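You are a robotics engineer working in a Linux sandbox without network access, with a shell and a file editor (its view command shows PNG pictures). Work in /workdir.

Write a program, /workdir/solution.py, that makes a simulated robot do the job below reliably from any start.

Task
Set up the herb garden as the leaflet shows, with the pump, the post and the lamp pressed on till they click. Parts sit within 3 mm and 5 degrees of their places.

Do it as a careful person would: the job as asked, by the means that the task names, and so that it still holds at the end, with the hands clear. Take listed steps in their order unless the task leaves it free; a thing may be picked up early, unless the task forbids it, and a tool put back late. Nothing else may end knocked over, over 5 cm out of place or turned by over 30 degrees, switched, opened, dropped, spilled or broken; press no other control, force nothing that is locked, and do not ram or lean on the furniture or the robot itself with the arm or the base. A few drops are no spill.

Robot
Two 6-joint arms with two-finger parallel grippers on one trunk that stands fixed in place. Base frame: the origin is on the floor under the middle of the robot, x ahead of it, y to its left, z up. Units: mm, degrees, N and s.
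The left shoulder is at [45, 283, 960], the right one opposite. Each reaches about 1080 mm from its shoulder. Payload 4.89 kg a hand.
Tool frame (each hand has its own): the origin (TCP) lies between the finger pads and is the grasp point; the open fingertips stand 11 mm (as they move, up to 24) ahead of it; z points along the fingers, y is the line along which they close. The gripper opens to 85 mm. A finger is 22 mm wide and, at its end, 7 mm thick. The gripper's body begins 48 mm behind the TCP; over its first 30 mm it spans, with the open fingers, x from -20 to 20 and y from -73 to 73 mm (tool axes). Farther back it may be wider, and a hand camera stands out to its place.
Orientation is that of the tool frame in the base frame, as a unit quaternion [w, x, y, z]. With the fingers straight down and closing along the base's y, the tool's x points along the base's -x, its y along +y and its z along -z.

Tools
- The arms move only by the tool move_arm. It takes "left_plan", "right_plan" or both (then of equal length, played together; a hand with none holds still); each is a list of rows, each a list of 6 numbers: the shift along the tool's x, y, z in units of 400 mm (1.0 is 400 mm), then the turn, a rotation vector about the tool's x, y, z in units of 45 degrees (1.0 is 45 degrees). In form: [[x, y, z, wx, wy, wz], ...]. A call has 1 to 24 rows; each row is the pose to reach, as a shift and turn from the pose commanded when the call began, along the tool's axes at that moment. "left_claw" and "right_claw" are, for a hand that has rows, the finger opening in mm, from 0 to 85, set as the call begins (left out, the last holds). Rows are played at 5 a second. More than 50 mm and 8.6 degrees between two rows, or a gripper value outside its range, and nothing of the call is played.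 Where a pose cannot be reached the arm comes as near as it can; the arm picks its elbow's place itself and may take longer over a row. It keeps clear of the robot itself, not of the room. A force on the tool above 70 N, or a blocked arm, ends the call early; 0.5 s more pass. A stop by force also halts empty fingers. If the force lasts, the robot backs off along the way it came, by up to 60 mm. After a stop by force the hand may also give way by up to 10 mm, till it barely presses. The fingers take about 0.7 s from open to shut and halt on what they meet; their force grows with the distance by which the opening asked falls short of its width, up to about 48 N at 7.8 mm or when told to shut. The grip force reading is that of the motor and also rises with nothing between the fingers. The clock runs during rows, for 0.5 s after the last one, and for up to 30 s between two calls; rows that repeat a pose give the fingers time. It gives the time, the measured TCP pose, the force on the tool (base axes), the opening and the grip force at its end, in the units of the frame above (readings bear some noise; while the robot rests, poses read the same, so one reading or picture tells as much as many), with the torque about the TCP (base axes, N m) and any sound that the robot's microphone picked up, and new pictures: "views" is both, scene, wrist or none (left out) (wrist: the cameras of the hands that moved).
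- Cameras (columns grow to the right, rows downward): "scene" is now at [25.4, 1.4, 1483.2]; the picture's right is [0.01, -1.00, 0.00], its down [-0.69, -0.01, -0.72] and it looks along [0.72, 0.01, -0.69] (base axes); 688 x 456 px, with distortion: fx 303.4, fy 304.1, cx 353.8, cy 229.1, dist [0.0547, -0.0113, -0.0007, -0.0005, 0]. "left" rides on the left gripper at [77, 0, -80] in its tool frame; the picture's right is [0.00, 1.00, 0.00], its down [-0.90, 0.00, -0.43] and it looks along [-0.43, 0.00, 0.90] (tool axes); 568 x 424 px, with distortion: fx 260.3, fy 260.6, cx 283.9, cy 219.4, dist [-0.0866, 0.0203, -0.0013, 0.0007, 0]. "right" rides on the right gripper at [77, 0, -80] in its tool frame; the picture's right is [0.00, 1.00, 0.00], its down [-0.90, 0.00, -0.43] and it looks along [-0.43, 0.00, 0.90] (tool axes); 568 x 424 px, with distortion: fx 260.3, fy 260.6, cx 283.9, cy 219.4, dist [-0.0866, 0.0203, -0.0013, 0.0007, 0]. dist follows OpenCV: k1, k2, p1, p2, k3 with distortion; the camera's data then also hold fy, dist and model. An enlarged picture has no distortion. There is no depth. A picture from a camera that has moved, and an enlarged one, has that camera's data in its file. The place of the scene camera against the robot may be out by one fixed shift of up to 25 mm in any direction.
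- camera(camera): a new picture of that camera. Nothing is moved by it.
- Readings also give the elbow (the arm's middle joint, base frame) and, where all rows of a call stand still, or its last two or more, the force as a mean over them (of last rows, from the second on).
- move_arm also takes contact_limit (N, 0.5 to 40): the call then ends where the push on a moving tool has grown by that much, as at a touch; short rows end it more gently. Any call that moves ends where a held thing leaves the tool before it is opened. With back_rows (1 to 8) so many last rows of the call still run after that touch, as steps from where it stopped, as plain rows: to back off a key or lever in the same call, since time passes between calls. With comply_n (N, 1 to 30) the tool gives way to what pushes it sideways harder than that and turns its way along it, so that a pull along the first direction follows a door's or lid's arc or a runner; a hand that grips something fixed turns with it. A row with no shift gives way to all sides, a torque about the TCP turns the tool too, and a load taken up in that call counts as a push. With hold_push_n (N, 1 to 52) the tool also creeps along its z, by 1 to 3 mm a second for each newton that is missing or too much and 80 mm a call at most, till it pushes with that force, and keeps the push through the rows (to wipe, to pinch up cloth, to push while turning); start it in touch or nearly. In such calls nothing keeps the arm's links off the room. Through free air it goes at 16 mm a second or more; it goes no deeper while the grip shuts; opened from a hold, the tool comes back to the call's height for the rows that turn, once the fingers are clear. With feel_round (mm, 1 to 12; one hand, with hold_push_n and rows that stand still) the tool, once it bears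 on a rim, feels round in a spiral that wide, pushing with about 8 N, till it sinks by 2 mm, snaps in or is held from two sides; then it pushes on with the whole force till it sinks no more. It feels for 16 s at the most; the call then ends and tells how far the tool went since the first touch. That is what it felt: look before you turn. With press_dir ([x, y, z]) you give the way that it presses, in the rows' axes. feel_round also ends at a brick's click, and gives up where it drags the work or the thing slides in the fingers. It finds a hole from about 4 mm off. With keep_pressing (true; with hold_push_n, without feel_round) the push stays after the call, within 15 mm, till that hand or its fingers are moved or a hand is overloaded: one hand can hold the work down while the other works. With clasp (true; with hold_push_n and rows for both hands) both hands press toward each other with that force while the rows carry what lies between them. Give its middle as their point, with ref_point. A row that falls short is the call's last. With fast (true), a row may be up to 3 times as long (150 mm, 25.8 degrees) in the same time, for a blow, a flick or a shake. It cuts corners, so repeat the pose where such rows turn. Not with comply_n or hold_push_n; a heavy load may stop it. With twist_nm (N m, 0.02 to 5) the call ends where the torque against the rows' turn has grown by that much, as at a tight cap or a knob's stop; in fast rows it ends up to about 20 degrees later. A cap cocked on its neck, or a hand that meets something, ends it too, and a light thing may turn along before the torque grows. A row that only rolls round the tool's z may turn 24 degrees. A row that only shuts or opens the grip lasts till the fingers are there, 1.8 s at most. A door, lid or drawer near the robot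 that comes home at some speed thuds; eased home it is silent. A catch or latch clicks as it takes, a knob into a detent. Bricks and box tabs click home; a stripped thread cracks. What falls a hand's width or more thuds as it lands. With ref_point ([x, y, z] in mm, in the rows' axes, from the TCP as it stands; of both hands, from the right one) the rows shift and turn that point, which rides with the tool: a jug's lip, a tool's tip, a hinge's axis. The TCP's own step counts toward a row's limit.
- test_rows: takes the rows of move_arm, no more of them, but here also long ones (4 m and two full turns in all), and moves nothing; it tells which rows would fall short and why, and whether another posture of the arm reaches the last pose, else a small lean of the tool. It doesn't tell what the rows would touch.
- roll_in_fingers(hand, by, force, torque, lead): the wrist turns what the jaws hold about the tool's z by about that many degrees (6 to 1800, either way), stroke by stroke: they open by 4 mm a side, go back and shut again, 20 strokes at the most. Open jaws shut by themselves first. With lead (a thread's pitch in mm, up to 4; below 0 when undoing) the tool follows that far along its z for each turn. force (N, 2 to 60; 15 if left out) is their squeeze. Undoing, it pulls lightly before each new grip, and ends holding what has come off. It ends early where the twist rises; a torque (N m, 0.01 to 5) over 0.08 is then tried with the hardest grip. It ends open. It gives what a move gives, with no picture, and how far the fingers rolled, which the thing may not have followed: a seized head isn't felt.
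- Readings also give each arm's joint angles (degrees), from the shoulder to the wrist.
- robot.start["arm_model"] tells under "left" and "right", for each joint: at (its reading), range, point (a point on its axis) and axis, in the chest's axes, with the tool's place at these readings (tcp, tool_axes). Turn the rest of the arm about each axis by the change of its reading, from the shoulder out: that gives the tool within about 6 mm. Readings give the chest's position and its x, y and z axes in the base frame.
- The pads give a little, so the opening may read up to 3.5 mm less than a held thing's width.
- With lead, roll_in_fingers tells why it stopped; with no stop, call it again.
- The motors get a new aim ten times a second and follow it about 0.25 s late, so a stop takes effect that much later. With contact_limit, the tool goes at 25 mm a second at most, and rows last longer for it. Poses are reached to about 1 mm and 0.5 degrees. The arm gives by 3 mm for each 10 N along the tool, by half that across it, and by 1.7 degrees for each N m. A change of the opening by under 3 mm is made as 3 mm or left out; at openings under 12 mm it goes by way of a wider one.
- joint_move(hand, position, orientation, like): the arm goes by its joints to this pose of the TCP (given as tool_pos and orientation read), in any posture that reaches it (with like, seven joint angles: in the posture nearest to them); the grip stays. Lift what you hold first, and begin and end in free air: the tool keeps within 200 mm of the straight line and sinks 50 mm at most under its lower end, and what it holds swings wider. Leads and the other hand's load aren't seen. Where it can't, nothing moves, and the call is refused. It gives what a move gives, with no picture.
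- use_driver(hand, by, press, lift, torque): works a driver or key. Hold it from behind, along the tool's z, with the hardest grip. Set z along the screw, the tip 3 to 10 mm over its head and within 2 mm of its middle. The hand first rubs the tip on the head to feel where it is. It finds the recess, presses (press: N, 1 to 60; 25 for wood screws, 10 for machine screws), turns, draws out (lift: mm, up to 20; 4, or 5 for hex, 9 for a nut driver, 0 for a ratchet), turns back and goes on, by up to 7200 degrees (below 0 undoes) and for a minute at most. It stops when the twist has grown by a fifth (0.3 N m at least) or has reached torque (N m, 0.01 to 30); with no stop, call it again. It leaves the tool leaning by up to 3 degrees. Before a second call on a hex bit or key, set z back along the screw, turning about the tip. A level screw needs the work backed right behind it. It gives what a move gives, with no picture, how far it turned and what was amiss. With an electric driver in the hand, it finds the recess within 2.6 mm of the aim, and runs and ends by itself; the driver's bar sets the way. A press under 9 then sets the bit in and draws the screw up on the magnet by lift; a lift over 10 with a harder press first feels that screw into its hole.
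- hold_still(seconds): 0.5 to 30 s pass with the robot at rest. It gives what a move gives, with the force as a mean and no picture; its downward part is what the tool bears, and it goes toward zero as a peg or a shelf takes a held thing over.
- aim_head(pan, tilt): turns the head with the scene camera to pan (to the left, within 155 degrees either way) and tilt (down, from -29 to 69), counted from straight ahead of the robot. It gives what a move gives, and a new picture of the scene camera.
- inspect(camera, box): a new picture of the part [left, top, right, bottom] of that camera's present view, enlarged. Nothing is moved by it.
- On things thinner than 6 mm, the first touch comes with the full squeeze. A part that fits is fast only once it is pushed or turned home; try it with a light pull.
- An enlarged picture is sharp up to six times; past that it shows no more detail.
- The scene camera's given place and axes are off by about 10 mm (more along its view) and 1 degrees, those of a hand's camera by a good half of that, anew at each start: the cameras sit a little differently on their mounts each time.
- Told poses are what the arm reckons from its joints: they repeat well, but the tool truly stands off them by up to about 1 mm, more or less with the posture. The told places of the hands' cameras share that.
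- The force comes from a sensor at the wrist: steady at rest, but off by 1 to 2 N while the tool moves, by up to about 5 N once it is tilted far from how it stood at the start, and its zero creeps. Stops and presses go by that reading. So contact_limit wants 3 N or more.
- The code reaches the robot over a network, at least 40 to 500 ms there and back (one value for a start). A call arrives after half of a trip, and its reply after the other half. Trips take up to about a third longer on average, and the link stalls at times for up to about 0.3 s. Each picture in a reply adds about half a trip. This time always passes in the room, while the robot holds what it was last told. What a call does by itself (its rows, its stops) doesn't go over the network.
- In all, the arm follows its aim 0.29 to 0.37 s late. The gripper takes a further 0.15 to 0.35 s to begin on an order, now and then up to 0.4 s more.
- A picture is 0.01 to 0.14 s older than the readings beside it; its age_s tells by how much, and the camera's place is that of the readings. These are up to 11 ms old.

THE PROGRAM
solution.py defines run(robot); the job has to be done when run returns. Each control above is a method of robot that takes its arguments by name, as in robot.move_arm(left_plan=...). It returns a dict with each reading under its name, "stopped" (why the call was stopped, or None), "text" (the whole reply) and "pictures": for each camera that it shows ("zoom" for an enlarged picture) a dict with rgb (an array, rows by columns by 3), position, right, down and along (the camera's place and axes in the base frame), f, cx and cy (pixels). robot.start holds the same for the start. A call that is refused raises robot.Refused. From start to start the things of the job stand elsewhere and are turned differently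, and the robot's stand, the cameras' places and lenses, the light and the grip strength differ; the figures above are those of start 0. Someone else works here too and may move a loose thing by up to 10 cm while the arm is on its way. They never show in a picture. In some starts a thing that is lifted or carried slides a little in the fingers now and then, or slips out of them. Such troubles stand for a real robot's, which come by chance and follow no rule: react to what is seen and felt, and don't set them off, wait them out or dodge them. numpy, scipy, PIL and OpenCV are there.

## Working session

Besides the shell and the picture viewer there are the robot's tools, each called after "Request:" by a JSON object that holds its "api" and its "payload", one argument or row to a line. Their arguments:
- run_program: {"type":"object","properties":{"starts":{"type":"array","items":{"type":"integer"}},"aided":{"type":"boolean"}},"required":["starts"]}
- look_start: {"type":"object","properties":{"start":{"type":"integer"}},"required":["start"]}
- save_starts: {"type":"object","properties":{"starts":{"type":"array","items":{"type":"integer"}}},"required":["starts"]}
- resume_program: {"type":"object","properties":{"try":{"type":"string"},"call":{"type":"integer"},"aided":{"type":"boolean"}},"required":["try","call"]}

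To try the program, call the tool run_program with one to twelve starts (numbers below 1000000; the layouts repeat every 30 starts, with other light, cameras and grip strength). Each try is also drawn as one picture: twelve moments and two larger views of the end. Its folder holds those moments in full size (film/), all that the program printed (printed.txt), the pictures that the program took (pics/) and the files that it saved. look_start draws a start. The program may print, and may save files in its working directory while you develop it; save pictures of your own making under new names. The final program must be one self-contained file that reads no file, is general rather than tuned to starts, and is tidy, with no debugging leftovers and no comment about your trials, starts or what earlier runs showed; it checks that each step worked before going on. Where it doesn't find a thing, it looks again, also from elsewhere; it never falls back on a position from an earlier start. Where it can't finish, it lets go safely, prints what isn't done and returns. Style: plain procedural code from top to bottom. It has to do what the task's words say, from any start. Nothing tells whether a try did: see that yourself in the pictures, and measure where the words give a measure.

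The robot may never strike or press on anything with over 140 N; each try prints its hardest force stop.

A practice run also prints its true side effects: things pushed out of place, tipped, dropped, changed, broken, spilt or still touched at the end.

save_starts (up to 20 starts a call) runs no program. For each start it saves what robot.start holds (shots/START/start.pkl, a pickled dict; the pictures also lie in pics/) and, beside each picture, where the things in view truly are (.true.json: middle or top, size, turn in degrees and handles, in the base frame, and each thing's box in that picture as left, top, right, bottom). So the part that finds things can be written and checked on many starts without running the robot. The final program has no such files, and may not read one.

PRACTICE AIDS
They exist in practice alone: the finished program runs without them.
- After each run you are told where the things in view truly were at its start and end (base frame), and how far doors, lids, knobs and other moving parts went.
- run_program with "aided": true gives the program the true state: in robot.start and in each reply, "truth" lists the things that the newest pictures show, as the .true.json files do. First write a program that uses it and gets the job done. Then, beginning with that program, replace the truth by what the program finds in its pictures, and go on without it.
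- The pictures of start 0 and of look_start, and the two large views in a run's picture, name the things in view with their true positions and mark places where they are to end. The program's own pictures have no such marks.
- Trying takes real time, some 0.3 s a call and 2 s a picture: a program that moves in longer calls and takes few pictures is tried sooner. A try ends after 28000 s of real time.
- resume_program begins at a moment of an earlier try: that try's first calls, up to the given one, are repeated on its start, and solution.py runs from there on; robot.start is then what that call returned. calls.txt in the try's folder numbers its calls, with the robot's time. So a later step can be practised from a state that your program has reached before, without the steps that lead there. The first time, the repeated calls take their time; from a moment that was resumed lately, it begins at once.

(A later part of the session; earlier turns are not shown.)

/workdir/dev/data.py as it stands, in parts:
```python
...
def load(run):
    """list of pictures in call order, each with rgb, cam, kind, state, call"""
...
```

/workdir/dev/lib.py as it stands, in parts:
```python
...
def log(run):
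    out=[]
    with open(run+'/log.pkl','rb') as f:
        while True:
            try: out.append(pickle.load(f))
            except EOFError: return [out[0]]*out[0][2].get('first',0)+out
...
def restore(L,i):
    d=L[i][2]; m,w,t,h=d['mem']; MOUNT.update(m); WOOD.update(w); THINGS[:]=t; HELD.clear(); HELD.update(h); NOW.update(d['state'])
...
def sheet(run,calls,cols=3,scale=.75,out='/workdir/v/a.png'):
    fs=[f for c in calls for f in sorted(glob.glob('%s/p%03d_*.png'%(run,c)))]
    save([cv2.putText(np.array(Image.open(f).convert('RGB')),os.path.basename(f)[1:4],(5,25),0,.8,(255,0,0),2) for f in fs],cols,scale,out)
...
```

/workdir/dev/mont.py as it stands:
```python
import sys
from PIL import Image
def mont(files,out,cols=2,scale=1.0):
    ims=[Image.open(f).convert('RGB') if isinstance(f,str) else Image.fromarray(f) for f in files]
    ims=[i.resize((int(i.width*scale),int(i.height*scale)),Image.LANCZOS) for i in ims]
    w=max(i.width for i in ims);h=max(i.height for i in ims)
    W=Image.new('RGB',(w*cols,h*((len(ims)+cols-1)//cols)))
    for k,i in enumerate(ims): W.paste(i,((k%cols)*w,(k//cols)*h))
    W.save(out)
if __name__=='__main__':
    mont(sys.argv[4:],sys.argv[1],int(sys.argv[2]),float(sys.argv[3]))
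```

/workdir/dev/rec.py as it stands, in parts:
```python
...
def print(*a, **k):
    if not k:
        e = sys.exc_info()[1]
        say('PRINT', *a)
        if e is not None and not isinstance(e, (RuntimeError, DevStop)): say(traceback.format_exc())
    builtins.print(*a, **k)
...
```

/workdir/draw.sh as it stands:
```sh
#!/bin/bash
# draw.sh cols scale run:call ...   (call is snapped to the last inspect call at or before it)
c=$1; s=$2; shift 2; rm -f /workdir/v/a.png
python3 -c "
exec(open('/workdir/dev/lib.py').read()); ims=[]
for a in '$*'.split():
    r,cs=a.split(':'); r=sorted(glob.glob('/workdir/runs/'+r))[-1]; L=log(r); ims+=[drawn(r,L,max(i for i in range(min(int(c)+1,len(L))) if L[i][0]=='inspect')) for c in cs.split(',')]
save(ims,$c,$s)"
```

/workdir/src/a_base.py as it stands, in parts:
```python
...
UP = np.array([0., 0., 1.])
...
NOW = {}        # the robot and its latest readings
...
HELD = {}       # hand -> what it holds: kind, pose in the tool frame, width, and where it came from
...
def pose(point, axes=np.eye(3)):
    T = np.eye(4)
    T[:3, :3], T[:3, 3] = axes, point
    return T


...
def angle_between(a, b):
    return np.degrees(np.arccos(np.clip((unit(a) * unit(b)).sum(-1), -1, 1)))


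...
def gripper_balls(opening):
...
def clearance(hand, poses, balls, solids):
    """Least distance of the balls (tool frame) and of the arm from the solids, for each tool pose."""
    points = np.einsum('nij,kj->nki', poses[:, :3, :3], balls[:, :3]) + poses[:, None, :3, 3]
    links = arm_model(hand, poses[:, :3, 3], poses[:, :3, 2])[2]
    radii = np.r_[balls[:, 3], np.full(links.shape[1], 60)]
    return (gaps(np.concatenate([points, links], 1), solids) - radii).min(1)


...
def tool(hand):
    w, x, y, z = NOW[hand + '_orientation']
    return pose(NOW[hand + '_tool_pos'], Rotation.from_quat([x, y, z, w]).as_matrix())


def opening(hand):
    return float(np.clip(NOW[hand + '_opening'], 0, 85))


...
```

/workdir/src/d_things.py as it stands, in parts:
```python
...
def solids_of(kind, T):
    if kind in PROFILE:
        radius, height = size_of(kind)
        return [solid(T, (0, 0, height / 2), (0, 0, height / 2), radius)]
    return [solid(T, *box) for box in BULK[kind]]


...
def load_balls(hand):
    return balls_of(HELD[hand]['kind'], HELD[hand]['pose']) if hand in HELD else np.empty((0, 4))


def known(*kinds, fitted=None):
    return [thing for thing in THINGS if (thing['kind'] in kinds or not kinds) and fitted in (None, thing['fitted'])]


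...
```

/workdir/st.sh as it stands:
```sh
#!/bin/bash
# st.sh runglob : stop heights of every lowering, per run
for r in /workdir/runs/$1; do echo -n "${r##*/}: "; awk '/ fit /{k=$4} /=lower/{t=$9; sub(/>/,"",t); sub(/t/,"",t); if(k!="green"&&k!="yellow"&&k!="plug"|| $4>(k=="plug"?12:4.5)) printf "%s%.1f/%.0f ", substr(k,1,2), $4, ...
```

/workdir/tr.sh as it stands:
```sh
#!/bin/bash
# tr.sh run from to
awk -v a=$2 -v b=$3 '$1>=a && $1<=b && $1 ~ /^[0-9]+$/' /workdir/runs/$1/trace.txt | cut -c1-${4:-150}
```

```bash
cd /workdir; ./st.sh '033*'; ./tr.sh 033_start142 25 70 190
```

```text
033_start122: SLIP S SD SLIP S SD P! S SLIP S SD P! S pu7.3/0 de0.6/0 SLIP S P! S do-0.6/0 do-0.5/0 do-0.0/12 do-0.8/1 do-0.4/0 P! S S P! S P! S S S 
033_start125: pu8.0/0 de4.1/12 do-1.5/12 do-0.5/0 do-0.3/24 do-1.0/0 do-0.4/12 ca9.3/24 po1.4/24 la3.5/11 
033_start126: pu8.4/0 de5.2/0 do-0.8/0 do-0.6/0 do-1.1/0 do-0.8/0 SLIP S do-1.1/0 ca-1.0/0 po-0.1/25 la16.5/13 
033_start127: pu17.9/0 SLIP de1.4/0 SD do-1.3/12 do-0.6/0 do-0.8/12 do-1.0/0 do-0.5/12 SD ca6.8/12 po1.0/12 la17.3/0 
033_start128: pu8.0/0 de1.3/12 do-0.4/0 do-0.6/12 do-0.8/24 do4.6/24 do-0.5/24 SD SLIP S do-0.1/12 ca4.7/24 po0.6/25 la1.1/12 
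033_start130: pu12.1/1 de0.6/0 do-0.8/12 do-1.7/12 do6.9/24 do-1.5/24 do-1.3/0 do-0.7/12 ca6.8/24 po1.3/24 la1.4/0 
033_start133: pu7.4/12 de5.3/3 P! S P! S do-0.6/0 do-1.1/0 do-0.6/0 do-0.5/24 do-0.6/12 ca-1.7/12 po3.9/0 la2.2/14 
033_start134: SD pu6.2/24 de2.2/0 SLIP S do-0.8/24 do-0.2/0 do-1.3/0 P! S do-1.3/12 do-0.9/12 ca-1.1/24 po0.8/12 SLIP S la4.1/36 
033_start136: pu8.4/0 de5.7/5 do0.4/0 P! S do0.4/12 do-0.4/24 do8.0/1 do-1.0/0 do-0.6/24 ca-1.2/24 po-0.2/24 la16.3/0 
033_start139: SLIP S pu7.2/0 de0.3/0 do0.1/0 do-0.4/12 do-0.1/24 do-0.6/0 do-0.5/12 ca-0.7/24 po1.3/24 la2.1/1 
033_start142: SD P! S P! S P! S P! S P! S P! S 
033_start147: pu7.6/12 de1.1/0 do-0.4/12 do-0.5/0 do-1.1/0 do-0.9/0 do-1.4/12 ca6.0/0 po0.7/0 la5.4/12 
 26   38 =find_large None tank [<837.9 15.6 823.8 y172.9 t0.0> 0.80]
 26   38 =find_large None rack [<769.5 -330.1 748.1 y-90.1 t0.0> 0.70]
 26   38 =find_large None card [<818.8 323.4 736.6 y-6.2 t0.0> 0.77]
 26   38 =find_large None deck [<744.2 331.3 754.4 y-96.2 t0.1> 0.95]
 26   38 =find_large None lamp [<876.7 262.1 770.4 y-104.1 t9.1> 0.78]
 26   38 =list_parts None [pump<882.2 -358.1 764.5 y-55.9 t89.8>]
 26   38 =list_parts None [cap<860.6 -221.6 734.7 y0.0 t0.1>]
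 26   38 =list_parts None [green<635.6 -176.2 730.1 y-0.0 t0.3> green<607.0 -258.4 730.0 y0.0 t0.2> green<674.7 -383.7 735.1 y0.0 t0.0>]
 26   38 =list_parts None [yellow<935.3 -287.8 729.8 y-0.0 t0.1> yellow<674.6 -437.6 735.3 y-0.0 t0.1>]
 26   38 =list_parts None [plug<607.7 -361.7 729.7 y-0.0 t0.1> plug<625.9 -472.2 730.3 y-0.0 t0.3> plug<612.2 -313.2 729.8 y-0.0 t0.1> plug<730.1 -275.6 734.4 y0.0 t0.1>]
 26   38 =list_parts None [dome<812.5 -545.8 765.5 y180.0 t179.9> dome<792.4 -221.5 747.8 y-0.0 t0.1> dome<792.4 -276.1 747.8 y0.0 t0.1> dome<676.0 -313.7 747.9 y-0.0 t0.0>]
 26   38 shift_tank
 26   38  =better_place <778.0 15.6 824.8 y172.9 t0.0> 
 26   38  measure_garden right
 33   71   =fit_garden True <838.2 14.8 824.3 y172.8 t0.0> s0.91
 35   73  =fit_garden True <838.0 14.9 824.8 y172.6 t0.0> s0.83
 37   79  =clasp True <828.1 -62.0 821.3 y-7.5 t179.8> F[-1.3 -1.4  0.7] w31.9 g49
 41   90  =release <778.5 16.1 825.5 y172.8 t0.6> <768.5 -60.5 873.6 y-7.2 t179.6> F[ 0.  -0.3 -0.4] w41.5 g0
 41   90  measure_garden right
 45   96   =fit_garden True <778.4 15.1 824.1 y172.9 t0.0> s0.89
 45   96 fit pump None
 45   96  =choose [right pump<882.2 -358.1 764.5 y-55.9 t89.8>] 
 45   96  pick right pump<882.2 -358.1 764.5 y-55.9 t89.8> <881.3 29.9 742.3 y172.9 t0.0>
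 50  109   =fit_loose True pump<882.6 -358.7 763.0 y-86.1 t86.1> s0.58 b0.71
 52  112   =fit_loose True pump<882.8 -358.8 762.3 y-86.6 t84.7> s0.56 b0.67
 54  118   =clasp True <884.3 -415.9 782.7 y-88.5 t173.4> F[-0.8  0.6  0.1] w28.1 g50
 55  120  =pick True 
 55  120  =well_held False 
 55  120  set_down right
 55  120   =resting_place <837.5 -447.4 780.2 y-135.0 t168.1> 
 58  132   =release <879.6 -405.8 774.3 y178.1 t89.9> <837.4 -447.3 844.1 y-134.8 t168.2> F[0.1 0.4 0. ] w38.4 g0
 58  132  =choose [right pump<879.0 -406.0 765.2 y-136.4 t90.0>] 
 58  132  pick right pump<879.0 -406.0 765.2 y-136.4 t90.0> <881.3 29.9 742.3 y172.9 t0.0>
 58  132     ! move_arm stopped= [array([ 866.3, -375.5,  906. ])] heard=thud, thud
 63  143   =fit_loose False pump<879.0 -406.0 765.2 y-136.4 t90.0> s0.02 b0.01
 63  143  =pick False 
 63  143  search right pump [ 855.  -430.   765.2]
 69  153   =list_parts None []
```

```bash
cd /workdir; awk '/ fit dome/{f=1} / fit post/{f=0} f' runs/033_start127/trace.txt | cut -c1-170
```

```text
233  562 fit dome [-85 24]
233  562  =choose [right dome<873.5 -168.7 747.8 y0.0 t0.1>] 
233  562  pick right dome<873.5 -168.7 747.8 y0.0 t0.1> <684.2 36.0 829.0 y22.3 t0.1>
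235  567   =fit_loose True dome<872.9 -168.2 747.6 y-0.0 t0.1> s0.70 b0.83
237  572   =clasp True <869.0 -164.9 779.6 y135.1 t167.9> F[ 0.5 -0.5  0. ] w38.9 g4
238  574  =pick True 
238  574  =well_held True 
238  574  insert right dome [-85 24]
241  580    =fit_load 0.86 dome<1.7 -0.0 32.4 y134.4 t167.9>
241  580    =fit_garden True <771.2 46.5 824.7 y22.1 t0.1> s0.80
242  582   =line_up <678.7 38.6 861.6 y157.2 t167.9> 
243  584   =lower -1.26 <678.7 39.0 860.3 y156.8 t167.8> F[ 0.2 -0.3  2.3] w38.9 g4
244  587  =release <683.4 37.0 828.3 y21.7 t0.1> <679.0 39.2 914.6 y156.8 t167.8> F[ 0.2 -0.6 -1.1] w49.7 g0
249  594   =fit_garden True <772.5 45.9 824.0 y22.1 t0.1> s0.73
249  594  =sits <684.7 36.1 828.8 y22.1 t0.1> s0.77 [-0.5  1.1 -0.  -0.1 -0.   0. ]
249  594 =fit True 
249  594 fit dome [0 24]
249  594  =choose [right dome<792.5 -122.4 747.8 y-0.0 t0.1>] 
249  594  pick right dome<792.5 -122.4 747.8 y-0.0 t0.1> <763.5 68.2 828.9 y22.1 t0.1>
251  598   =fit_loose True dome<791.7 -122.7 747.7 y-0.0 t0.1> s0.85 b0.81
253  603   =clasp True <791.8 -121.7 778.6 y-119.9 t179.7> F[ 0.3 -0.1 -0.6] w39.1 g6
254  605  =pick True 
254  605  =well_held True 
254  605  insert right dome [0 24]
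256  609    =fit_load 0.71 dome<0.6 -0.0 30.9 y-119.9 t179.6>
256  609    =fit_garden True <772.2 45.5 824.4 y22.0 t0.1> s0.74
257  610   =line_up <763.6 68.5 860.2 y-112.9 t179.7> 
258  613   =lower -0.60 <763.6 68.1 859.6 y-113.1 t179.8> F[ 1.3 -0.3  1.9] w39.1 g6
259  616  =release <763.4 67.4 828.7 y6.8 t0.3> <763.4 67.8 913.4 y-113.1 t179.8> F[ 0.3  0.  -1.1] w49.7 g0
260  616  =sits <763.2 67.7 829.3 y22.0 t0.1> s0.71 [0.4 0.1 0.1 0.  0.  0. ]
260  616 =fit True 
260  616 fit dome [85 24]
260  616  =choose [right dome<792.6 -176.4 748.1 y-0.0 t0.1>] 
260  616  pick right dome<792.6 -176.4 748.1 y-0.0 t0.1> <842.1 99.5 829.4 y22.0 t0.1>
262  621   =fit_loose True dome<791.2 -175.9 747.9 y0.0 t0.1> s0.67 b0.73
263  625      ! move_arm stopped=row 3 (right hand): the held thing left the tool; [array([ 796.7, -175.2,  780.8])] heard=None
265  628   =clasp True <796.7 -175.2 780.8 y-164.7 t168.1> F[ 0.9  0.4 -0.6] w38.0 g4
266  630  =pick True 
266  630  =well_held True 
266  630  insert right dome [85 24]
269  638    =fit_load 0.87 dome<-1.6 -0.0 33.2 y-164.4 t168.0>
269  638    =fit_garden True <772.6 46.2 824.5 y22.2 t0.1> s0.70
270  640   =line_up <838.9 96.3 862.4 y52.5 t167.9> 
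271  642   =lower -0.76 <838.9 95.7 861.6 y52.5 t168.0> F[-0.2 -0.4  2.8] w38.0 g4
272  645  =release <842.2 99.8 828.8 y-142.7 t0.1> <838.7 95.8 916.0 y52.5 t168.0> F[-0.1 -0.1 -1. ] w49.9 g0
273  645  =sits <842.2 100.5 829.5 y22.2 t0.1> s0.77 [-0.1 -0.6 -0.2  0.   0.1  0. ]
273  645 =fit True 
273  645 fit dome [-42.50 -26]
273  645  =choose [right dome<603.5 -315.4 729.9 y-0.0 t0.0>] 
273  645  pick right dome<603.5 -315.4 729.9 y-0.0 t0.0> <743.0 6.1 829.3 y22.2 t0.1>
275  651   =fit_loose True dome<602.7 -315.0 729.8 y0.0 t0.0> s0.72 b0.83
277  657   =clasp True <602.5 -314.8 761.1 y179.9 t179.6> F[0.6 0.  0.1] w38.9 g6
278  659  =pick True 
278  659  =well_held True 
278  659  insert right dome [-42.50 -26]
281  664    =fit_load 0.80 dome<-0.3 0.1 31.3 y179.9 t179.7>
281  664    =fit_garden True <771.7 45.6 824.9 y21.9 t0.1> s0.78
282  666   =line_up <741.7 5.5 861.0 y-158.2 t179.8> 
283  668   =lower -0.98 <742.0 5.5 860.0 y-158.2 t179.7> F[-0.2  0.1  2.1] w38.9 g6
284  672  =release <742.3 5.5 828.7 y21.9 t0.0> <742.2 5.3 914.7 y-158.2 t179.7> F[-0.4 -0.1 -1.7] w49.7 g0
285  672  =sits <742.0 5.6 829.7 y21.9 t0.1> s0.74 [-0.  -0.3 -0.3 -0.  -0.  -0. ]
285  672 =fit True 
285  672 fit dome [42.50 -26]
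285  672  =choose [right dome<858.6 -461.5 765.6 y180.0 t180.0>] 
285  672  pick right dome<858.6 -461.5 765.6 y180.0 t180.0> <820.8 37.3 829.8 y21.9 t0.1>
290  683   =fit_loose True dome<858.2 -461.5 764.7 y-180.0 t180.0> s0.73 b0.70
293  691   =fit_loose True dome<858.2 -461.6 764.5 y-180.0 t180.0> s0.69 b0.73
295  697   =clasp True <853.9 -452.8 771.5 y119.8 t155.9> F[-0.2 -0.5 -0.2] w39.1 g6
296  699  =pick True 
296  699  hand_over right <820.8 37.3 829.8 y21.9 t0.1>
297  699   =fit_load 0.77 dome<-6.3 0.0 10.3 y-62.4 t24.0>
297  699   =meeting [<719.7 183.1 923.6 y164.0 t96.9> <-3.3 3.3 31.5 y135.0 t168.0> 39.55] 
306  725   =clasp True <730.9 210.6 925.6 y-37.6 t95.0> F[-1.9 -1.5  0.2] w38.4 g5
308  729  =hand_over left 
308  729  =well_held True 
308  729  insert left dome [42.50 -26]
311  738    =fit_load 0.72 dome<1.5 -0.1 31.2 y134.2 t168.0>
311  738    =fit_garden True <772.0 45.5 824.1 y22.3 t0.1> s0.61
312  740   =line_up <816.2 36.8 859.9 y-172.8 t167.9> 
313  742   =lower -0.48 <816.9 36.9 859.4 y-172.6 t168.3> F[-0.8 -0.2  4.5] w38.4 g5
314  745  =release <821.7 37.5 828.5 y52.5 t0.4> <816.5 36.8 912.6 y-172.6 t168.3> F[ 0.  -0.4 -0.1] w49.9 g0
315  745  =sits <821.2 37.6 829.0 y22.3 t0.1> s0.49 [ 0.1  0.1  0.1 -0.   0.  -0. ]
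315  745 =fit True 
315  745 fit cap [103 -30]
315  745  =choose [right cap<967.9 -78.0 729.7 y-0.0 t0.0>] 
315  745  pick right cap<967.9 -78.0 729.7 y-0.0 t0.0> <878.7 56.9 817.1 y22.3 t0.1>
318  754   =fit_loose True cap<965.4 -78.8 729.5 y0.0 t0.1> s0.73 b0.78
320  760   =clasp True <952.2 -82.3 770.3 y-165.4 t143.9> F[-1.2 -1.8  3.1] w23.9 g25
321  762  =pick True 
321  762  =well_held False 
321  762  set_down right
321  762   =resting_place <848.1 -51.8 770.8 y-120.4 t144.0> 
324  774   =release <854.6 -40.1 729.8 y44.9 t0.5> <847.8 -51.7 825.6 y-120.4 t144.3> F[-1.  -0.8  0.1] w35.2 g0
324  774  =choose [right cap<855.0 -40.0 730.0 y45.0 t0.0>] 
324  774  pick right cap<855.0 -40.0 730.0 y45.0 t0.0> <878.7 56.9 817.1 y22.3 t0.1>
326  777   =fit_loose True cap<855.6 -39.5 729.8 y45.0 t0.1> s0.75 b0.82
328  783   =clasp True <854.4 -44.1 770.7 y-104.8 t167.8> F[-0.3 -0.7 -0.3] w24.8 g25
329  785  =pick True 
329  785  =well_held True 
329  785  insert right cap [103 -30]
331  789    =fit_load 0.82 cap<4.1 0.1 40.9 y-149.2 t167.7>
331  789    =fit_garden True <771.8 45.1 823.9 y22.4 t0.2> s0.68
332  790   =line_up <874.7 53.8 857.8 y-142.3 t167.6> 
333  792   =lower 6.85 <874.5 53.9 864.6 y-142.6 t167.7> F[-0.5 -0.7 -1.2] w24.8 g25
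334  795  =release <878.3 56.6 823.7 y7.2 t0.1> <874.6 54.0 920.7 y-142.6 t167.7> F[-0.7 -0.1 -0.5] w34.7 g0
337  802   =press None <880.7 58.8 869.5 y-142.4 t167.4> F[-2.4 -1.8 18.3] w0.0 g33
338  804   =press None <880.8 58.8 869.7 y-142.6 t167.7> F[ 0.2 -0.5  4.2] w0.0 g33
339  806  =tamp True <881.0 58.9 913.1 y-142.6 t167.7> F[-0.3 -0.2 -0.8] w0.0 g34
339  806 =fit True 
```

```bash
cd /workdir; export OMP_NUM_THREADS=1; ./tr.sh 033_start127 339 400 170; ./draw.sh 4 .62 033_start127:310,314,330,348,349,360,363,366,370,375,378,382
```

```text
339  806  =tamp True <881.0 58.9 913.1 y-142.6 t167.7> F[-0.3 -0.2 -0.8] w0.0 g34
339  806 =fit True 
339  806 fit post None
339  806  =choose [right post<860.4 -230.3 735.5 y-90.0 t0.0>] 
339  806  pick right post<860.4 -230.3 735.5 y-90.0 t0.0> <741.2 119.1 789.9 y22.4 t0.2>
341  809   =fit_loose True post<860.0 -231.3 735.2 y-89.0 t0.0> s0.82 b0.82
343  815   =clasp True <860.1 -234.5 937.6 y-88.9 t168.3> F[ 0.1 -0.2 -0.4] w12.0 g43
344  817  =pick True 
344  817  insert right post None
346  822    =fit_load 0.97 post<37.0 0.1 198.9 y0.0 t168.4>
346  822    =fit_garden True <771.4 46.5 824.6 y22.1 t0.2> s0.77
347  822    =fit_load 1.91 post<36.9 0.3 198.9 y0.1 t168.4>
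347  822    =fit_seat True [<771.9 46.8 824.6 y22.1 t0.2> 0.97]
349  830   =line_up <738.0 119.0 992.8 y-157.8 t168.3> 
350  835   =lower 1.01 <737.9 119.0 993.8 y-157.9 t168.0> F[-0.6 -0.9  0.7] w12.0 g43
351  837   =press None <738.0 119.0 993.6 y-157.9 t168.0> F[ 0.1 -0.8 10.3] w12.0 g43
352  839   =press None <737.7 119.0 993.4 y-157.9 t167.8> F[-1.6 -1.7 21.2] w12.0 g43
352  839      ! move_arm stopped= [array([738.2, 119. , 992.3])] heard=snap
353  841   =press None <738.2 119.0 992.3 y-157.9 t167.4> F[-2.  -2.6 28.7] w12.0 g43
354  843   =press None <738.4 119.0 992.3 y-158.0 t167.5> F[-2.2 -2.2  2.6] w12.0 g42
355  846  =release <744.8 122.4 790.2 y-158.1 t0.9> <738.5 119.0 1045.2 y-157.4 t168.1> F[-0.9 -0.8 -0.9] w22.1 g0
355  846 =fit True 
355  846 fit lamp None
355  846  =choose [left lamp<864.9 397.3 771.9 y-95.9 t1.4>] 
355  846  measure_garden left
365  870   =fit_garden True <772.6 46.3 823.8 y22.1 t0.2> s0.76
365  870  pick left lamp<864.9 397.3 771.9 y-95.9 t1.4> <772.2 46.5 1004.2 y22.1 t0.1>
370  877   =fit_loose True lamp<865.7 397.4 772.8 y-96.0 t0.2> s0.73 b0.82
373  887   =fit_loose True lamp<865.9 397.4 773.1 y-96.0 t0.7> s0.72 b0.82
375  893   =clasp True <941.4 389.4 779.3 y-6.1 t179.5> F[-0.1 -0.3  0.6] w32.0 g43
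376  895  =pick True 
376  895  insert left lamp None
379  905    =fit_load 0.53 lamp<-76.2 0.4 6.9 y89.7 t179.8>
380  907   =line_up <743.6 117.1 1011.2 y111.8 t179.9> 
381  909   =lower 17.28 <743.3 116.4 1028.5 y111.8 t179.9> F[ 0.7 -3.5 -2.8] w32.0 g43
382  927   =press None <744.4 116.2 1013.0 y112.0 t177.4> F[-3.1  4.6  4.9] w32.0 g43
383  929   =press None <744.3 116.2 1012.9 y111.8 t177.4> F[-3.2  5.  12. ] w32.0 g43
384  931   =press None <744.4 116.2 1012.7 y111.8 t177.4> F[-3.8  5.1 21.4] w32.0 g43
384  931      ! move_arm stopped= [array([ 744.2,  116.4, 1012.1])] heard=snap
385  934   =press None <744.2 116.4 1012.1 y111.9 t177.4> F[-4.3  5.2 27.5] w32.0 g43
386  936   =press None <744.2 116.3 1012.1 y111.9 t177.4> F[-2.1  4.3  1.3] w32.0 g43
387  940  =release <773.0 45.5 1008.6 y22.2 t2.8> <744.5 114.4 1065.9 y111.9 t177.5> F[-0.4 -0.7 -0.4] w42.3 g0
387  940 =fit True 
390  945 PRINT The herb garden is set up.
390  945 PRINT cpu 75
```

View /workdir/v/a.png

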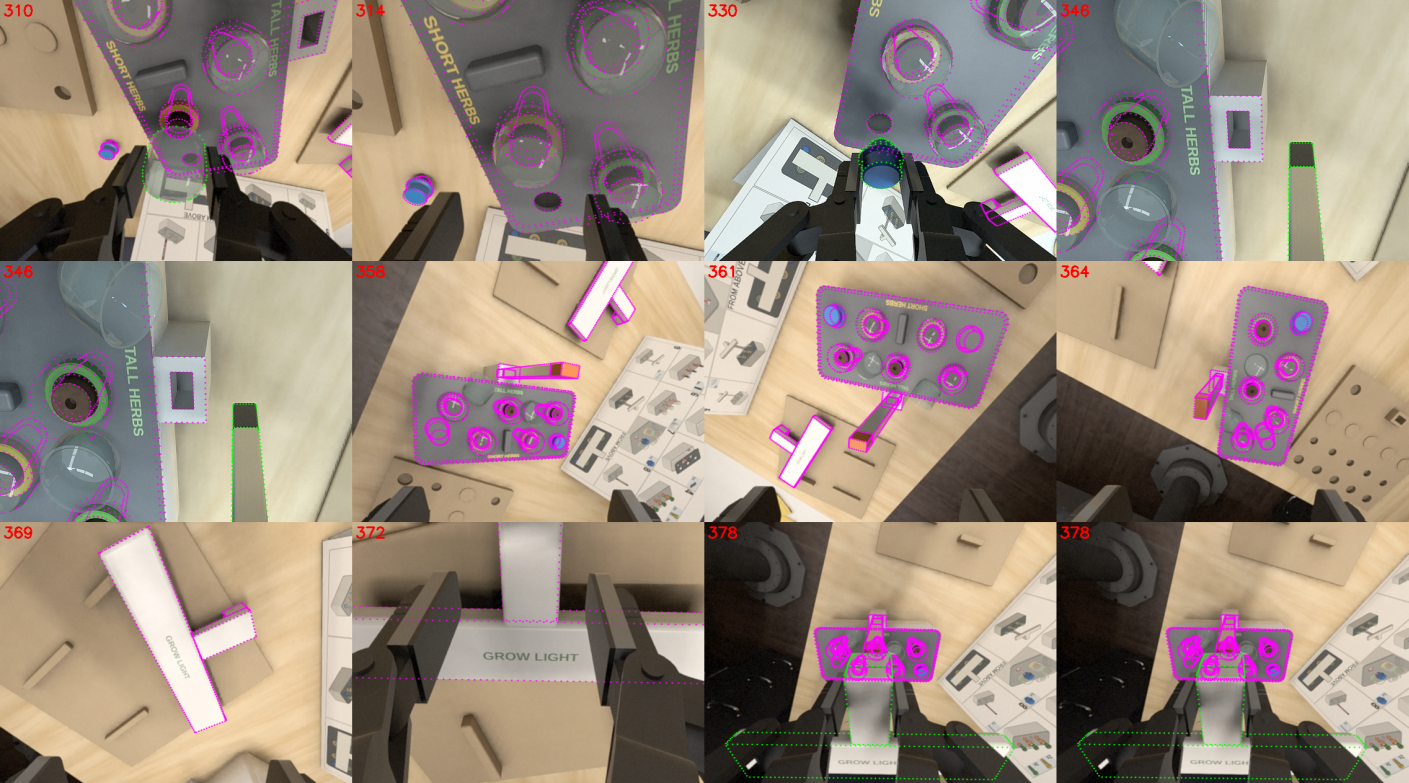

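```bash
cd /workdir; export OMP_NUM_THREADS=1; cat > dev/q6.py <<'E'
exec(open('/workdir/dev/lib.py').read())
run=sys.argv[1]; L=log(run)
for i in range(int(sys.argv[2]),int(sys.argv[3])):
    nm,kw,d=L[i]
    if nm!='move_arm': continue
    restore(L,i); NOW.update(L[i-1][2]['state'])
    h='left' if 'left_plan' in kw else 'right'; T=tool(h)
    P=np.array([T@pose(np.array(r[:3])*400,Rotation.from_rotvec(np.array(r[3:])*45,degrees=True).as_matrix()) for r in kw[h+'_plan']])
    sol=[b for t in known('dome',fitted=True) for b in solids_of('dome',t['pose'])]
    B=np.vstack([gripper_balls(opening(h)),load_balls(h)]); c=clearance(h,P,B,sol)
    print(i,h,len(P),'t %.1f'%(d['state']['time']-L[i-1][2]['state']['time']),'min clear %.1f'%c.min(),d.get('heard'),np.array(d['state'][h+'_tool_pos']))
    if c.min()<40 and h in HELD:
        for p,k in zip(P,c): print('    ',(p@HELD[h]['pose'])[:3,3].round(),'%.0f'%k,'tilt %.0f'%angle_between((p@HELD[h]['pose'])[:3,2],UP))
E
python3 dev/q6.py runs/033_start127 333 347
```

```text
333 right 10 t 3.1 min clear 10.9 None [874.6  54.  920.7]
334 right 6 t 2.0 min clear 14.3 None [881.6  58.5 893.8]
335 right 16 t 2.9 min clear 20.0 None [881.1  59.  877. ]
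336 right 7 t 2.1 min clear 23.6 None [880.7  58.8 869.5]
337 right 7 t 2.1 min clear 23.3 None [880.8  58.8 869.7]
338 right 6 t 1.9 min clear 23.9 None [881.   58.9 913.1]
339 right 9 t 2.7 min clear 46.8 None [ 861.7 -233.3  991.5]
341 right 13 t 3.8 min clear 231.1 None [ 860.1 -234.5  937.4]
342 right 3 t 1.9 min clear 231.6 None [ 860.1 -234.5  937.6]
343 right 10 t 2.7 min clear 233.4 None [ 859.7 -234.3  987.4]
344 right 20 t 4.8 min clear 50.4 None [ 730.9  152.  1055.9]
```

```bash
cd /workdir; export OMP_NUM_THREADS=1; ls runs/033_start127/film; python3 -c "
exec(open('/workdir/dev/lib.py').read())
sheet('runs/033_start127',[317,325,330,340,345,361],3,.82)
"; python3 - <<'E'
import pickle,numpy as np
L=[]
with open('/workdir/runs/033_start127/log.pkl','rb') as f:
    while True:
        try: L.append(pickle.load(f))
        except EOFError: break
for i in range(331,346): print(i,L[i][0],{k:v for k,v in L[i][1].items() if 'plan' not in k},L[i][2].get('heard'),L[i][2].get('stopped'),[k for k in L[i][2] if not k.startswith(('left','right')) and k not in('pictures','state','first','mem','text','time','stopped')])
E
```

```text
00_0s.png
01_24s.png
02_88s.png
03_129s.png
04_162s.png
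05_232s.png
06_295s.png
07_414s.png
08_516s.png
09_645s.png
10_887s.png
11_945s.png
331 move_arm {} None None ['chest position', 'chest axes', 'head pan, tilt']
332 move_arm {'contact_limit': 4} None stopped in row 6 (right hand): the force on the tool changed by as much as was asked; the commanded pose now lies on the row's line, as far along as the tool got ['chest position', 'chest axes', 'head pan, tilt', 'stopped in row 6 (right hand)']
333 move_arm {'right_claw': 35.0} None None ['chest position', 'chest axes', 'head pan, tilt']
334 move_arm {'contact_limit': 6, 'right_claw': 0.0} None None ['chest position', 'chest axes', 'head pan, tilt']
335 move_arm {'contact_limit': 3} None stopped in row 11 (right hand): the force on the tool changed by as much as was asked; the commanded pose now lies on the row's line, as far along as the tool got ['chest position', 'chest axes', 'head pan, tilt', 'stopped in row 11 (right hand)']
336 move_arm {'hold_push_n': 20, 'press_dir': [0.21246650602216974, 0.004785353699404228, 0.9771566323822924]} None None ['chest position', 'chest axes', 'head pan, tilt']
337 move_arm {'hold_push_n': 3, 'press_dir': [0.21747892469698474, 0.008859178270709998, 0.976024811299903]} None None ['chest position', 'chest axes', 'head pan, tilt']
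338 move_arm {} None None ['chest position', 'chest axes', 'head pan, tilt']
339 move_arm {'right_claw': 28.0} None None ['chest position', 'chest axes', 'head pan, tilt']
340 inspect {'camera': 'right', 'box': [151, 87, 436, 299]} None None ['1.91 times; it has an f, cx and cy of its own']
341 move_arm {'contact_limit': 6} None None ['chest position', 'chest axes', 'head pan, tilt']
342 move_arm {'right_claw': 0.0} None None ['chest position', 'chest axes', 'head pan, tilt']
343 move_arm {} None None ['chest position', 'chest axes', 'head pan, tilt']
344 move_arm {} None None ['chest position', 'chest axes', 'head pan, tilt']
345 inspect {'camera': 'right', 'box': [73, 0, 440, 274]} None None ['1.42 times; it has an f, cx and cy of its own']
```

View /workdir/v/a.png

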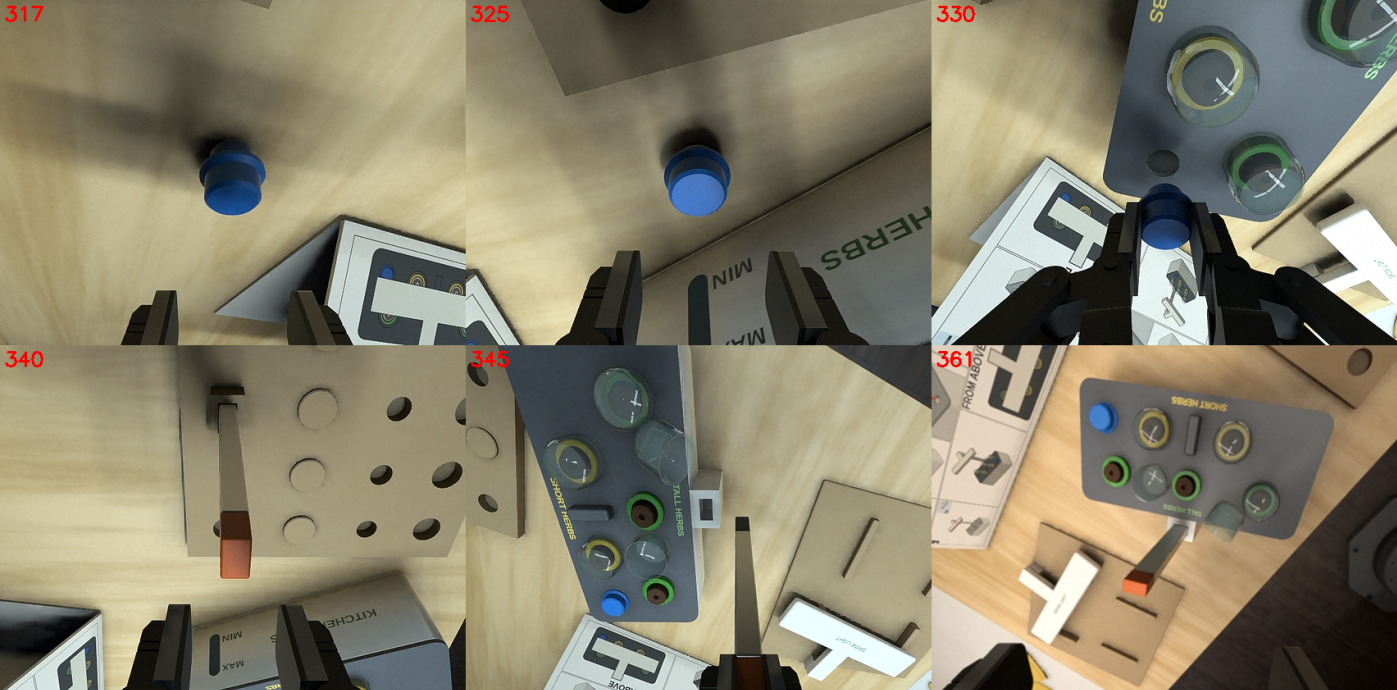

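```bash
cd /workdir; export OMP_NUM_THREADS=1; ./draw.sh 3 .8 033_start142:47,49,51,60,62,66; sed -n 55,60p runs/033_start142/calls.txt; ./tr.sh 033_start122 25 175 170 | grep -v -E "fit_load|fit_garden|choose"
```

```text
55 125.2 s move_arm
56 128.6 s move_arm
57 131.5 s move_arm
58 135.9 s move_arm
59 136.0 s inspect
60 141.6 s move_arm
 25   45 =find_large None tank [<772.2 0.1 824.4 y7.8 t0.0> 0.77]
 25   45 =find_large None rack [<770.1 -280.3 748.7 y-90.0 t0.0> 0.77]
 25   45 =find_large None card [<782.9 363.8 736.8 y90.3 t0.0> 0.58]
 25   45 =find_large None deck [<708.1 363.6 755.0 y-89.7 t0.2> 0.84]
 25   45 =find_large None lamp [<924.0 338.0 754.6 y94.8 t14.9> 0.79]
 25   45 =list_parts None [pump<914.4 -346.6 764.3 y151.9 t88.9>]
 25   45 =list_parts None [cap<930.3 -136.1 729.7 y0.0 t0.1>]
 25   45 =list_parts None [green<674.4 -280.2 735.2 y0.0 t0.1> green<607.2 -371.1 729.4 y0.0 t0.2> green<632.5 -145.1 730.0 y-0.0 t0.3>]
 25   45 =list_parts None [yellow<660.2 -451.1 730.0 y0.0 t0.1> yellow<623.3 -217.1 729.4 y0.0 t0.1>]
 25   45 =list_parts None [plug<952.6 -245.8 729.7 y0.0 t0.4> plug<729.3 -388.5 734.9 y-0.0 t0.2> plug<729.8 -280.3 735.1 y0.0 t0.0> plug<730.0 -226.4 734.9 y-0.0 t0.1>]
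 25   45 =list_parts None [dome<792.2 -172.6 748.4 y-0.0 t0.1> dome<792.0 -280.7 748.4 y0.0 t0.0> dome<792.0 -226.7 748.6 y0.0 t0.0> dome<791.2 -334.4 748.6 y0.0 t0.1>]
 25   45 shift_tank
 25   45 fit pump None
 25   45  pick right pump<914.4 -346.6 764.3 y151.9 t88.9> <675.9 -40.9 743.3 y7.8 t0.1>
 30   81   =fit_loose True pump<914.4 -345.7 762.9 y153.3 t87.3> s0.70 b0.74
 32   86   =fit_loose True pump<914.3 -345.8 763.3 y153.0 t88.0> s0.70 b0.71
 34   93   =clasp True <901.8 -340.0 777.8 y-25.7 t166.0> F[ 0.4 -0.3  0.2] w32.9 g44
 34   93     ! move_arm stopped=row 7 (right hand): the held thing left the tool; [array([ 901.9, -339.7,  807.6])] heard=None
 35   95  PRINT Trying again, as the pump has slipped out of the right hand
 36   99  =release <914.3 -345.6 793.1 y153.0 t88.0> <901.7 -340.1 862.9 y-25.7 t166.0> F[-0.2  0.2 -1.6] w44.5 g0
 36   99  search right pump [ 914.3 -345.6  793.1]
 42  113   =list_parts None [pump<934.8 -341.8 744.6 y165.0 t62.2>]
 42  113  pick right pump<934.8 -341.8 744.6 y165.0 t62.2> <675.9 -40.9 743.3 y7.8 t0.1>
 46  123   =fit_loose True pump<934.5 -341.7 744.7 y165.0 t62.1> s0.62 b0.71
 48  132   =fit_loose True pump<934.4 -341.8 744.8 y165.0 t62.0> s0.68 b0.73
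 50  138   =clasp True <887.1 -332.5 787.6 y158.5 t165.8> F[-1.2  0.5 -0.2] w27.6 g44
 51  141  =pick True 
 51  141  =well_held False 
 51  141  set_down right
 51  141   =resting_place <690.0 154.1 792.6 y-15.9 t114.2> 
 51  141     ! move_arm stopped=row 24 (right hand): the held thing left the tool [array([ 795.2,  -62.6, 1028.8])] heard=thud, thud
 52  152  PRINT Trying again, as the pump has slipped out of the right hand
 53  156  =release <816.5 -15.9 989.7 y-25.9 t61.7> <760.4 -71.6 1071.3 y-84.1 t138.0> F[-4.9 -0.2  2.5] w38.0 g0
 53  156  search right pump [816.5 -15.9 989.7]
 59  168   =list_parts None [pump<955.4 -157.5 747.6 y89.1 t89.6>]
 59  168  pick right pump<955.4 -157.5 747.6 y89.1 t89.6> <675.9 -40.9 743.3 y7.8 t0.1>
 63  178   =fit_loose True pump<955.7 -156.8 747.3 y-84.2 t90.9> s0.68 b0.78
 65  180   =fit_loose True pump<955.6 -156.7 747.5 y-84.6 t91.1> s0.67 b0.73
 67  187   =clasp True <950.0 -122.6 753.9 y-175.8 t149.9> F[-3.9  0.1  2.1] w68.0 g44
 68  189  =pick True 
 68  189  =well_held False 
 68  189  set_down right
 68  189   =resting_place <705.5 149.6 754.9 y120.0 t179.5> 
 72  205   =release <675.5 132.6 747.4 y119.8 t89.9> <704.4 149.3 810.6 y119.9 t179.3> F[-0.8  0.8 -0.3] w78.5 g0
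 72  205  pick left pump<675.6 133.0 747.0 y120.0 t90.0> <675.9 -40.9 743.3 y7.8 t0.1>
 78  219   =fit_loose False pump<675.6 133.0 747.0 y120.0 t90.0> s0.23 b0.15
 78  219  =pick False 
 78  219  search left pump [705. 150. 747.]
 84  232   =list_parts None [pump<669.7 141.1 746.1 y30.0 t87.8>]
 84  232  pick left pump<669.7 141.1 746.1 y30.0 t87.8> <675.9 -40.9 743.3 y7.8 t0.1>
 88  239   =fit_loose True pump<669.4 141.7 746.4 y29.8 t89.1> s0.67 b0.73
 90  243   =fit_loose True pump<669.5 141.5 746.3 y29.7 t89.1> s0.67 b0.72
 92  250   =clasp True <684.7 150.6 761.5 y-149.9 t179.3> F[ 0.  -0.4  0.7] w32.9 g44
 93  252  =pick True 
 93  252  hand_over left <675.9 -40.9 743.3 y7.8 t0.1>
 94  252   =meeting [<780.1 184.0 907.2 y-90.1 t49.9> <0.0 -0.0 72.9 y-60.0 t180.0> 28.00] 
103  278   =clasp True <779.1 125.2 951.7 y-161.5 t127.2> F[-4.9 -0.8 -0.5] w27.2 g44
105  283  =hand_over right 
105  283  =well_held True 
105  283  insert right pump None
106  287      ! move_arm stopped=row 22 (right hand): the held thing left the tool [array([683. , -28.8, 951. ])] heard=thud
107  293  PRINT Trying again, as the pump has slipped out of the right hand
108  296  =release <682.7 -24.0 878.4 y123.0 t3.8> <684.9 -30.1 1006.1 y62.9 t176.1> F[-0.4  0.4 -0.7] w38.0 g0
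108  296  search right pump [682.7 -24.  878.4]
114  308   =list_parts None [pump<750.2 -50.2 758.0 y32.3 t89.0>]
114  308  pick right pump<750.2 -50.2 758.0 y32.3 t89.0> <675.9 -40.9 743.3 y7.8 t0.1>
118  319   =fit_loose True pump<751.1 -50.2 756.5 y32.7 t87.2> s0.67 b0.72
120  325   =fit_loose True pump<751.2 -50.2 755.9 y32.8 t86.6> s0.62 b0.67
122  332   =clasp True <778.9 -30.6 764.9 y-57.7 t164.5> F[-1.8  0.4  1.4] w69.5 g44
123  334  =pick True 
123  334  =well_held False 
123  334  set_down right
123  334   =resting_place <704.3 149.6 754.0 y-180.0 t179.8> 
127  352   =release <704.8 184.5 748.4 y0.4 t90.0> <704.6 150.1 810.5 y-179.8 t179.8> F[-0.7  0.3 -0.3] w78.8 g0
127  352  pick left pump<705.0 184.0 747.0 y-0.0 t90.0> <675.9 -40.9 743.3 y7.8 t0.1>
133  367   =fit_loose True pump<700.5 116.7 747.1 y-179.3 t90.5> s0.43 b0.50
136  375   =fit_loose True pump<697.3 184.5 747.8 y3.5 t90.9> s0.65 b0.75
136  375  =pick False 
136  375  search left pump [705. 150. 747.]
142  389   =list_parts None [pump<696.9 185.0 747.7 y90.5 t90.2>]
142  389  pick left pump<696.9 185.0 747.7 y90.5 t90.2> <675.9 -40.9 743.3 y7.8 t0.1>
146  397   =fit_loose True pump<697.6 184.2 746.7 y-89.6 t89.8> s0.66 b0.76
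148  400   =fit_loose True pump<697.3 184.2 746.4 y-89.7 t89.4> s0.65 b0.75
150  407   =clasp True <698.0 167.1 760.9 y90.2 t179.4> F[ 0.5 -1.8  1. ] w33.2 g44
151  409  =pick True 
151  409  hand_over left <675.9 -40.9 743.3 y7.8 t0.1>
152  409   =meeting [<780.0 183.9 908.0 y-89.9 t49.9> <0.0 -0.0 72.9 y-60.0 t180.0> 28.00] 
160  432   =clasp True <779.8 127.0 954.3 y-160.2 t129.4> F[-4.2  0.5  0.5] w27.2 g44
162  438  =hand_over right 
162  438  =well_held True 
162  438  insert right pump None
168  449    =fit_seat False [<772.6 -3.5 825.2 y9.0 t0.1> 0.00]
169  451   =line_up <678.1 -46.0 816.4 y-125.9 t179.9> 
170  454   =lower 7.28 <678.0 -46.6 823.7 y-125.8 t179.6> F[-0.3 -0.4  0.7] w27.2 g44
171  471   =press None <678.4 -47.0 820.2 y-127.0 t179.3> F[1.5 4.5 8. ] w27.2 g43
172  474   =press None <678.3 -47.1 820.2 y-126.4 t179.2> F[ 2.1  3.8 12.1] w27.2 g44
173  476   =press None <678.6 -47.0 820.0 y-126.8 t179.3> F[-2.   2.4 22.6] w27.2 g43
173  476      ! move_arm stopped= [array([678.1, -47.1, 816.2])] heard=snap
174  479   =press None <678.1 -47.1 816.2 y-127.3 t179.2> F[-4.8  0.7 29.9] w27.2 g44
175  481   =press None <678.1 -47.5 816.2 y-126.4 t179.2> F[1.2 4.  4.4] w27.2 g44
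```

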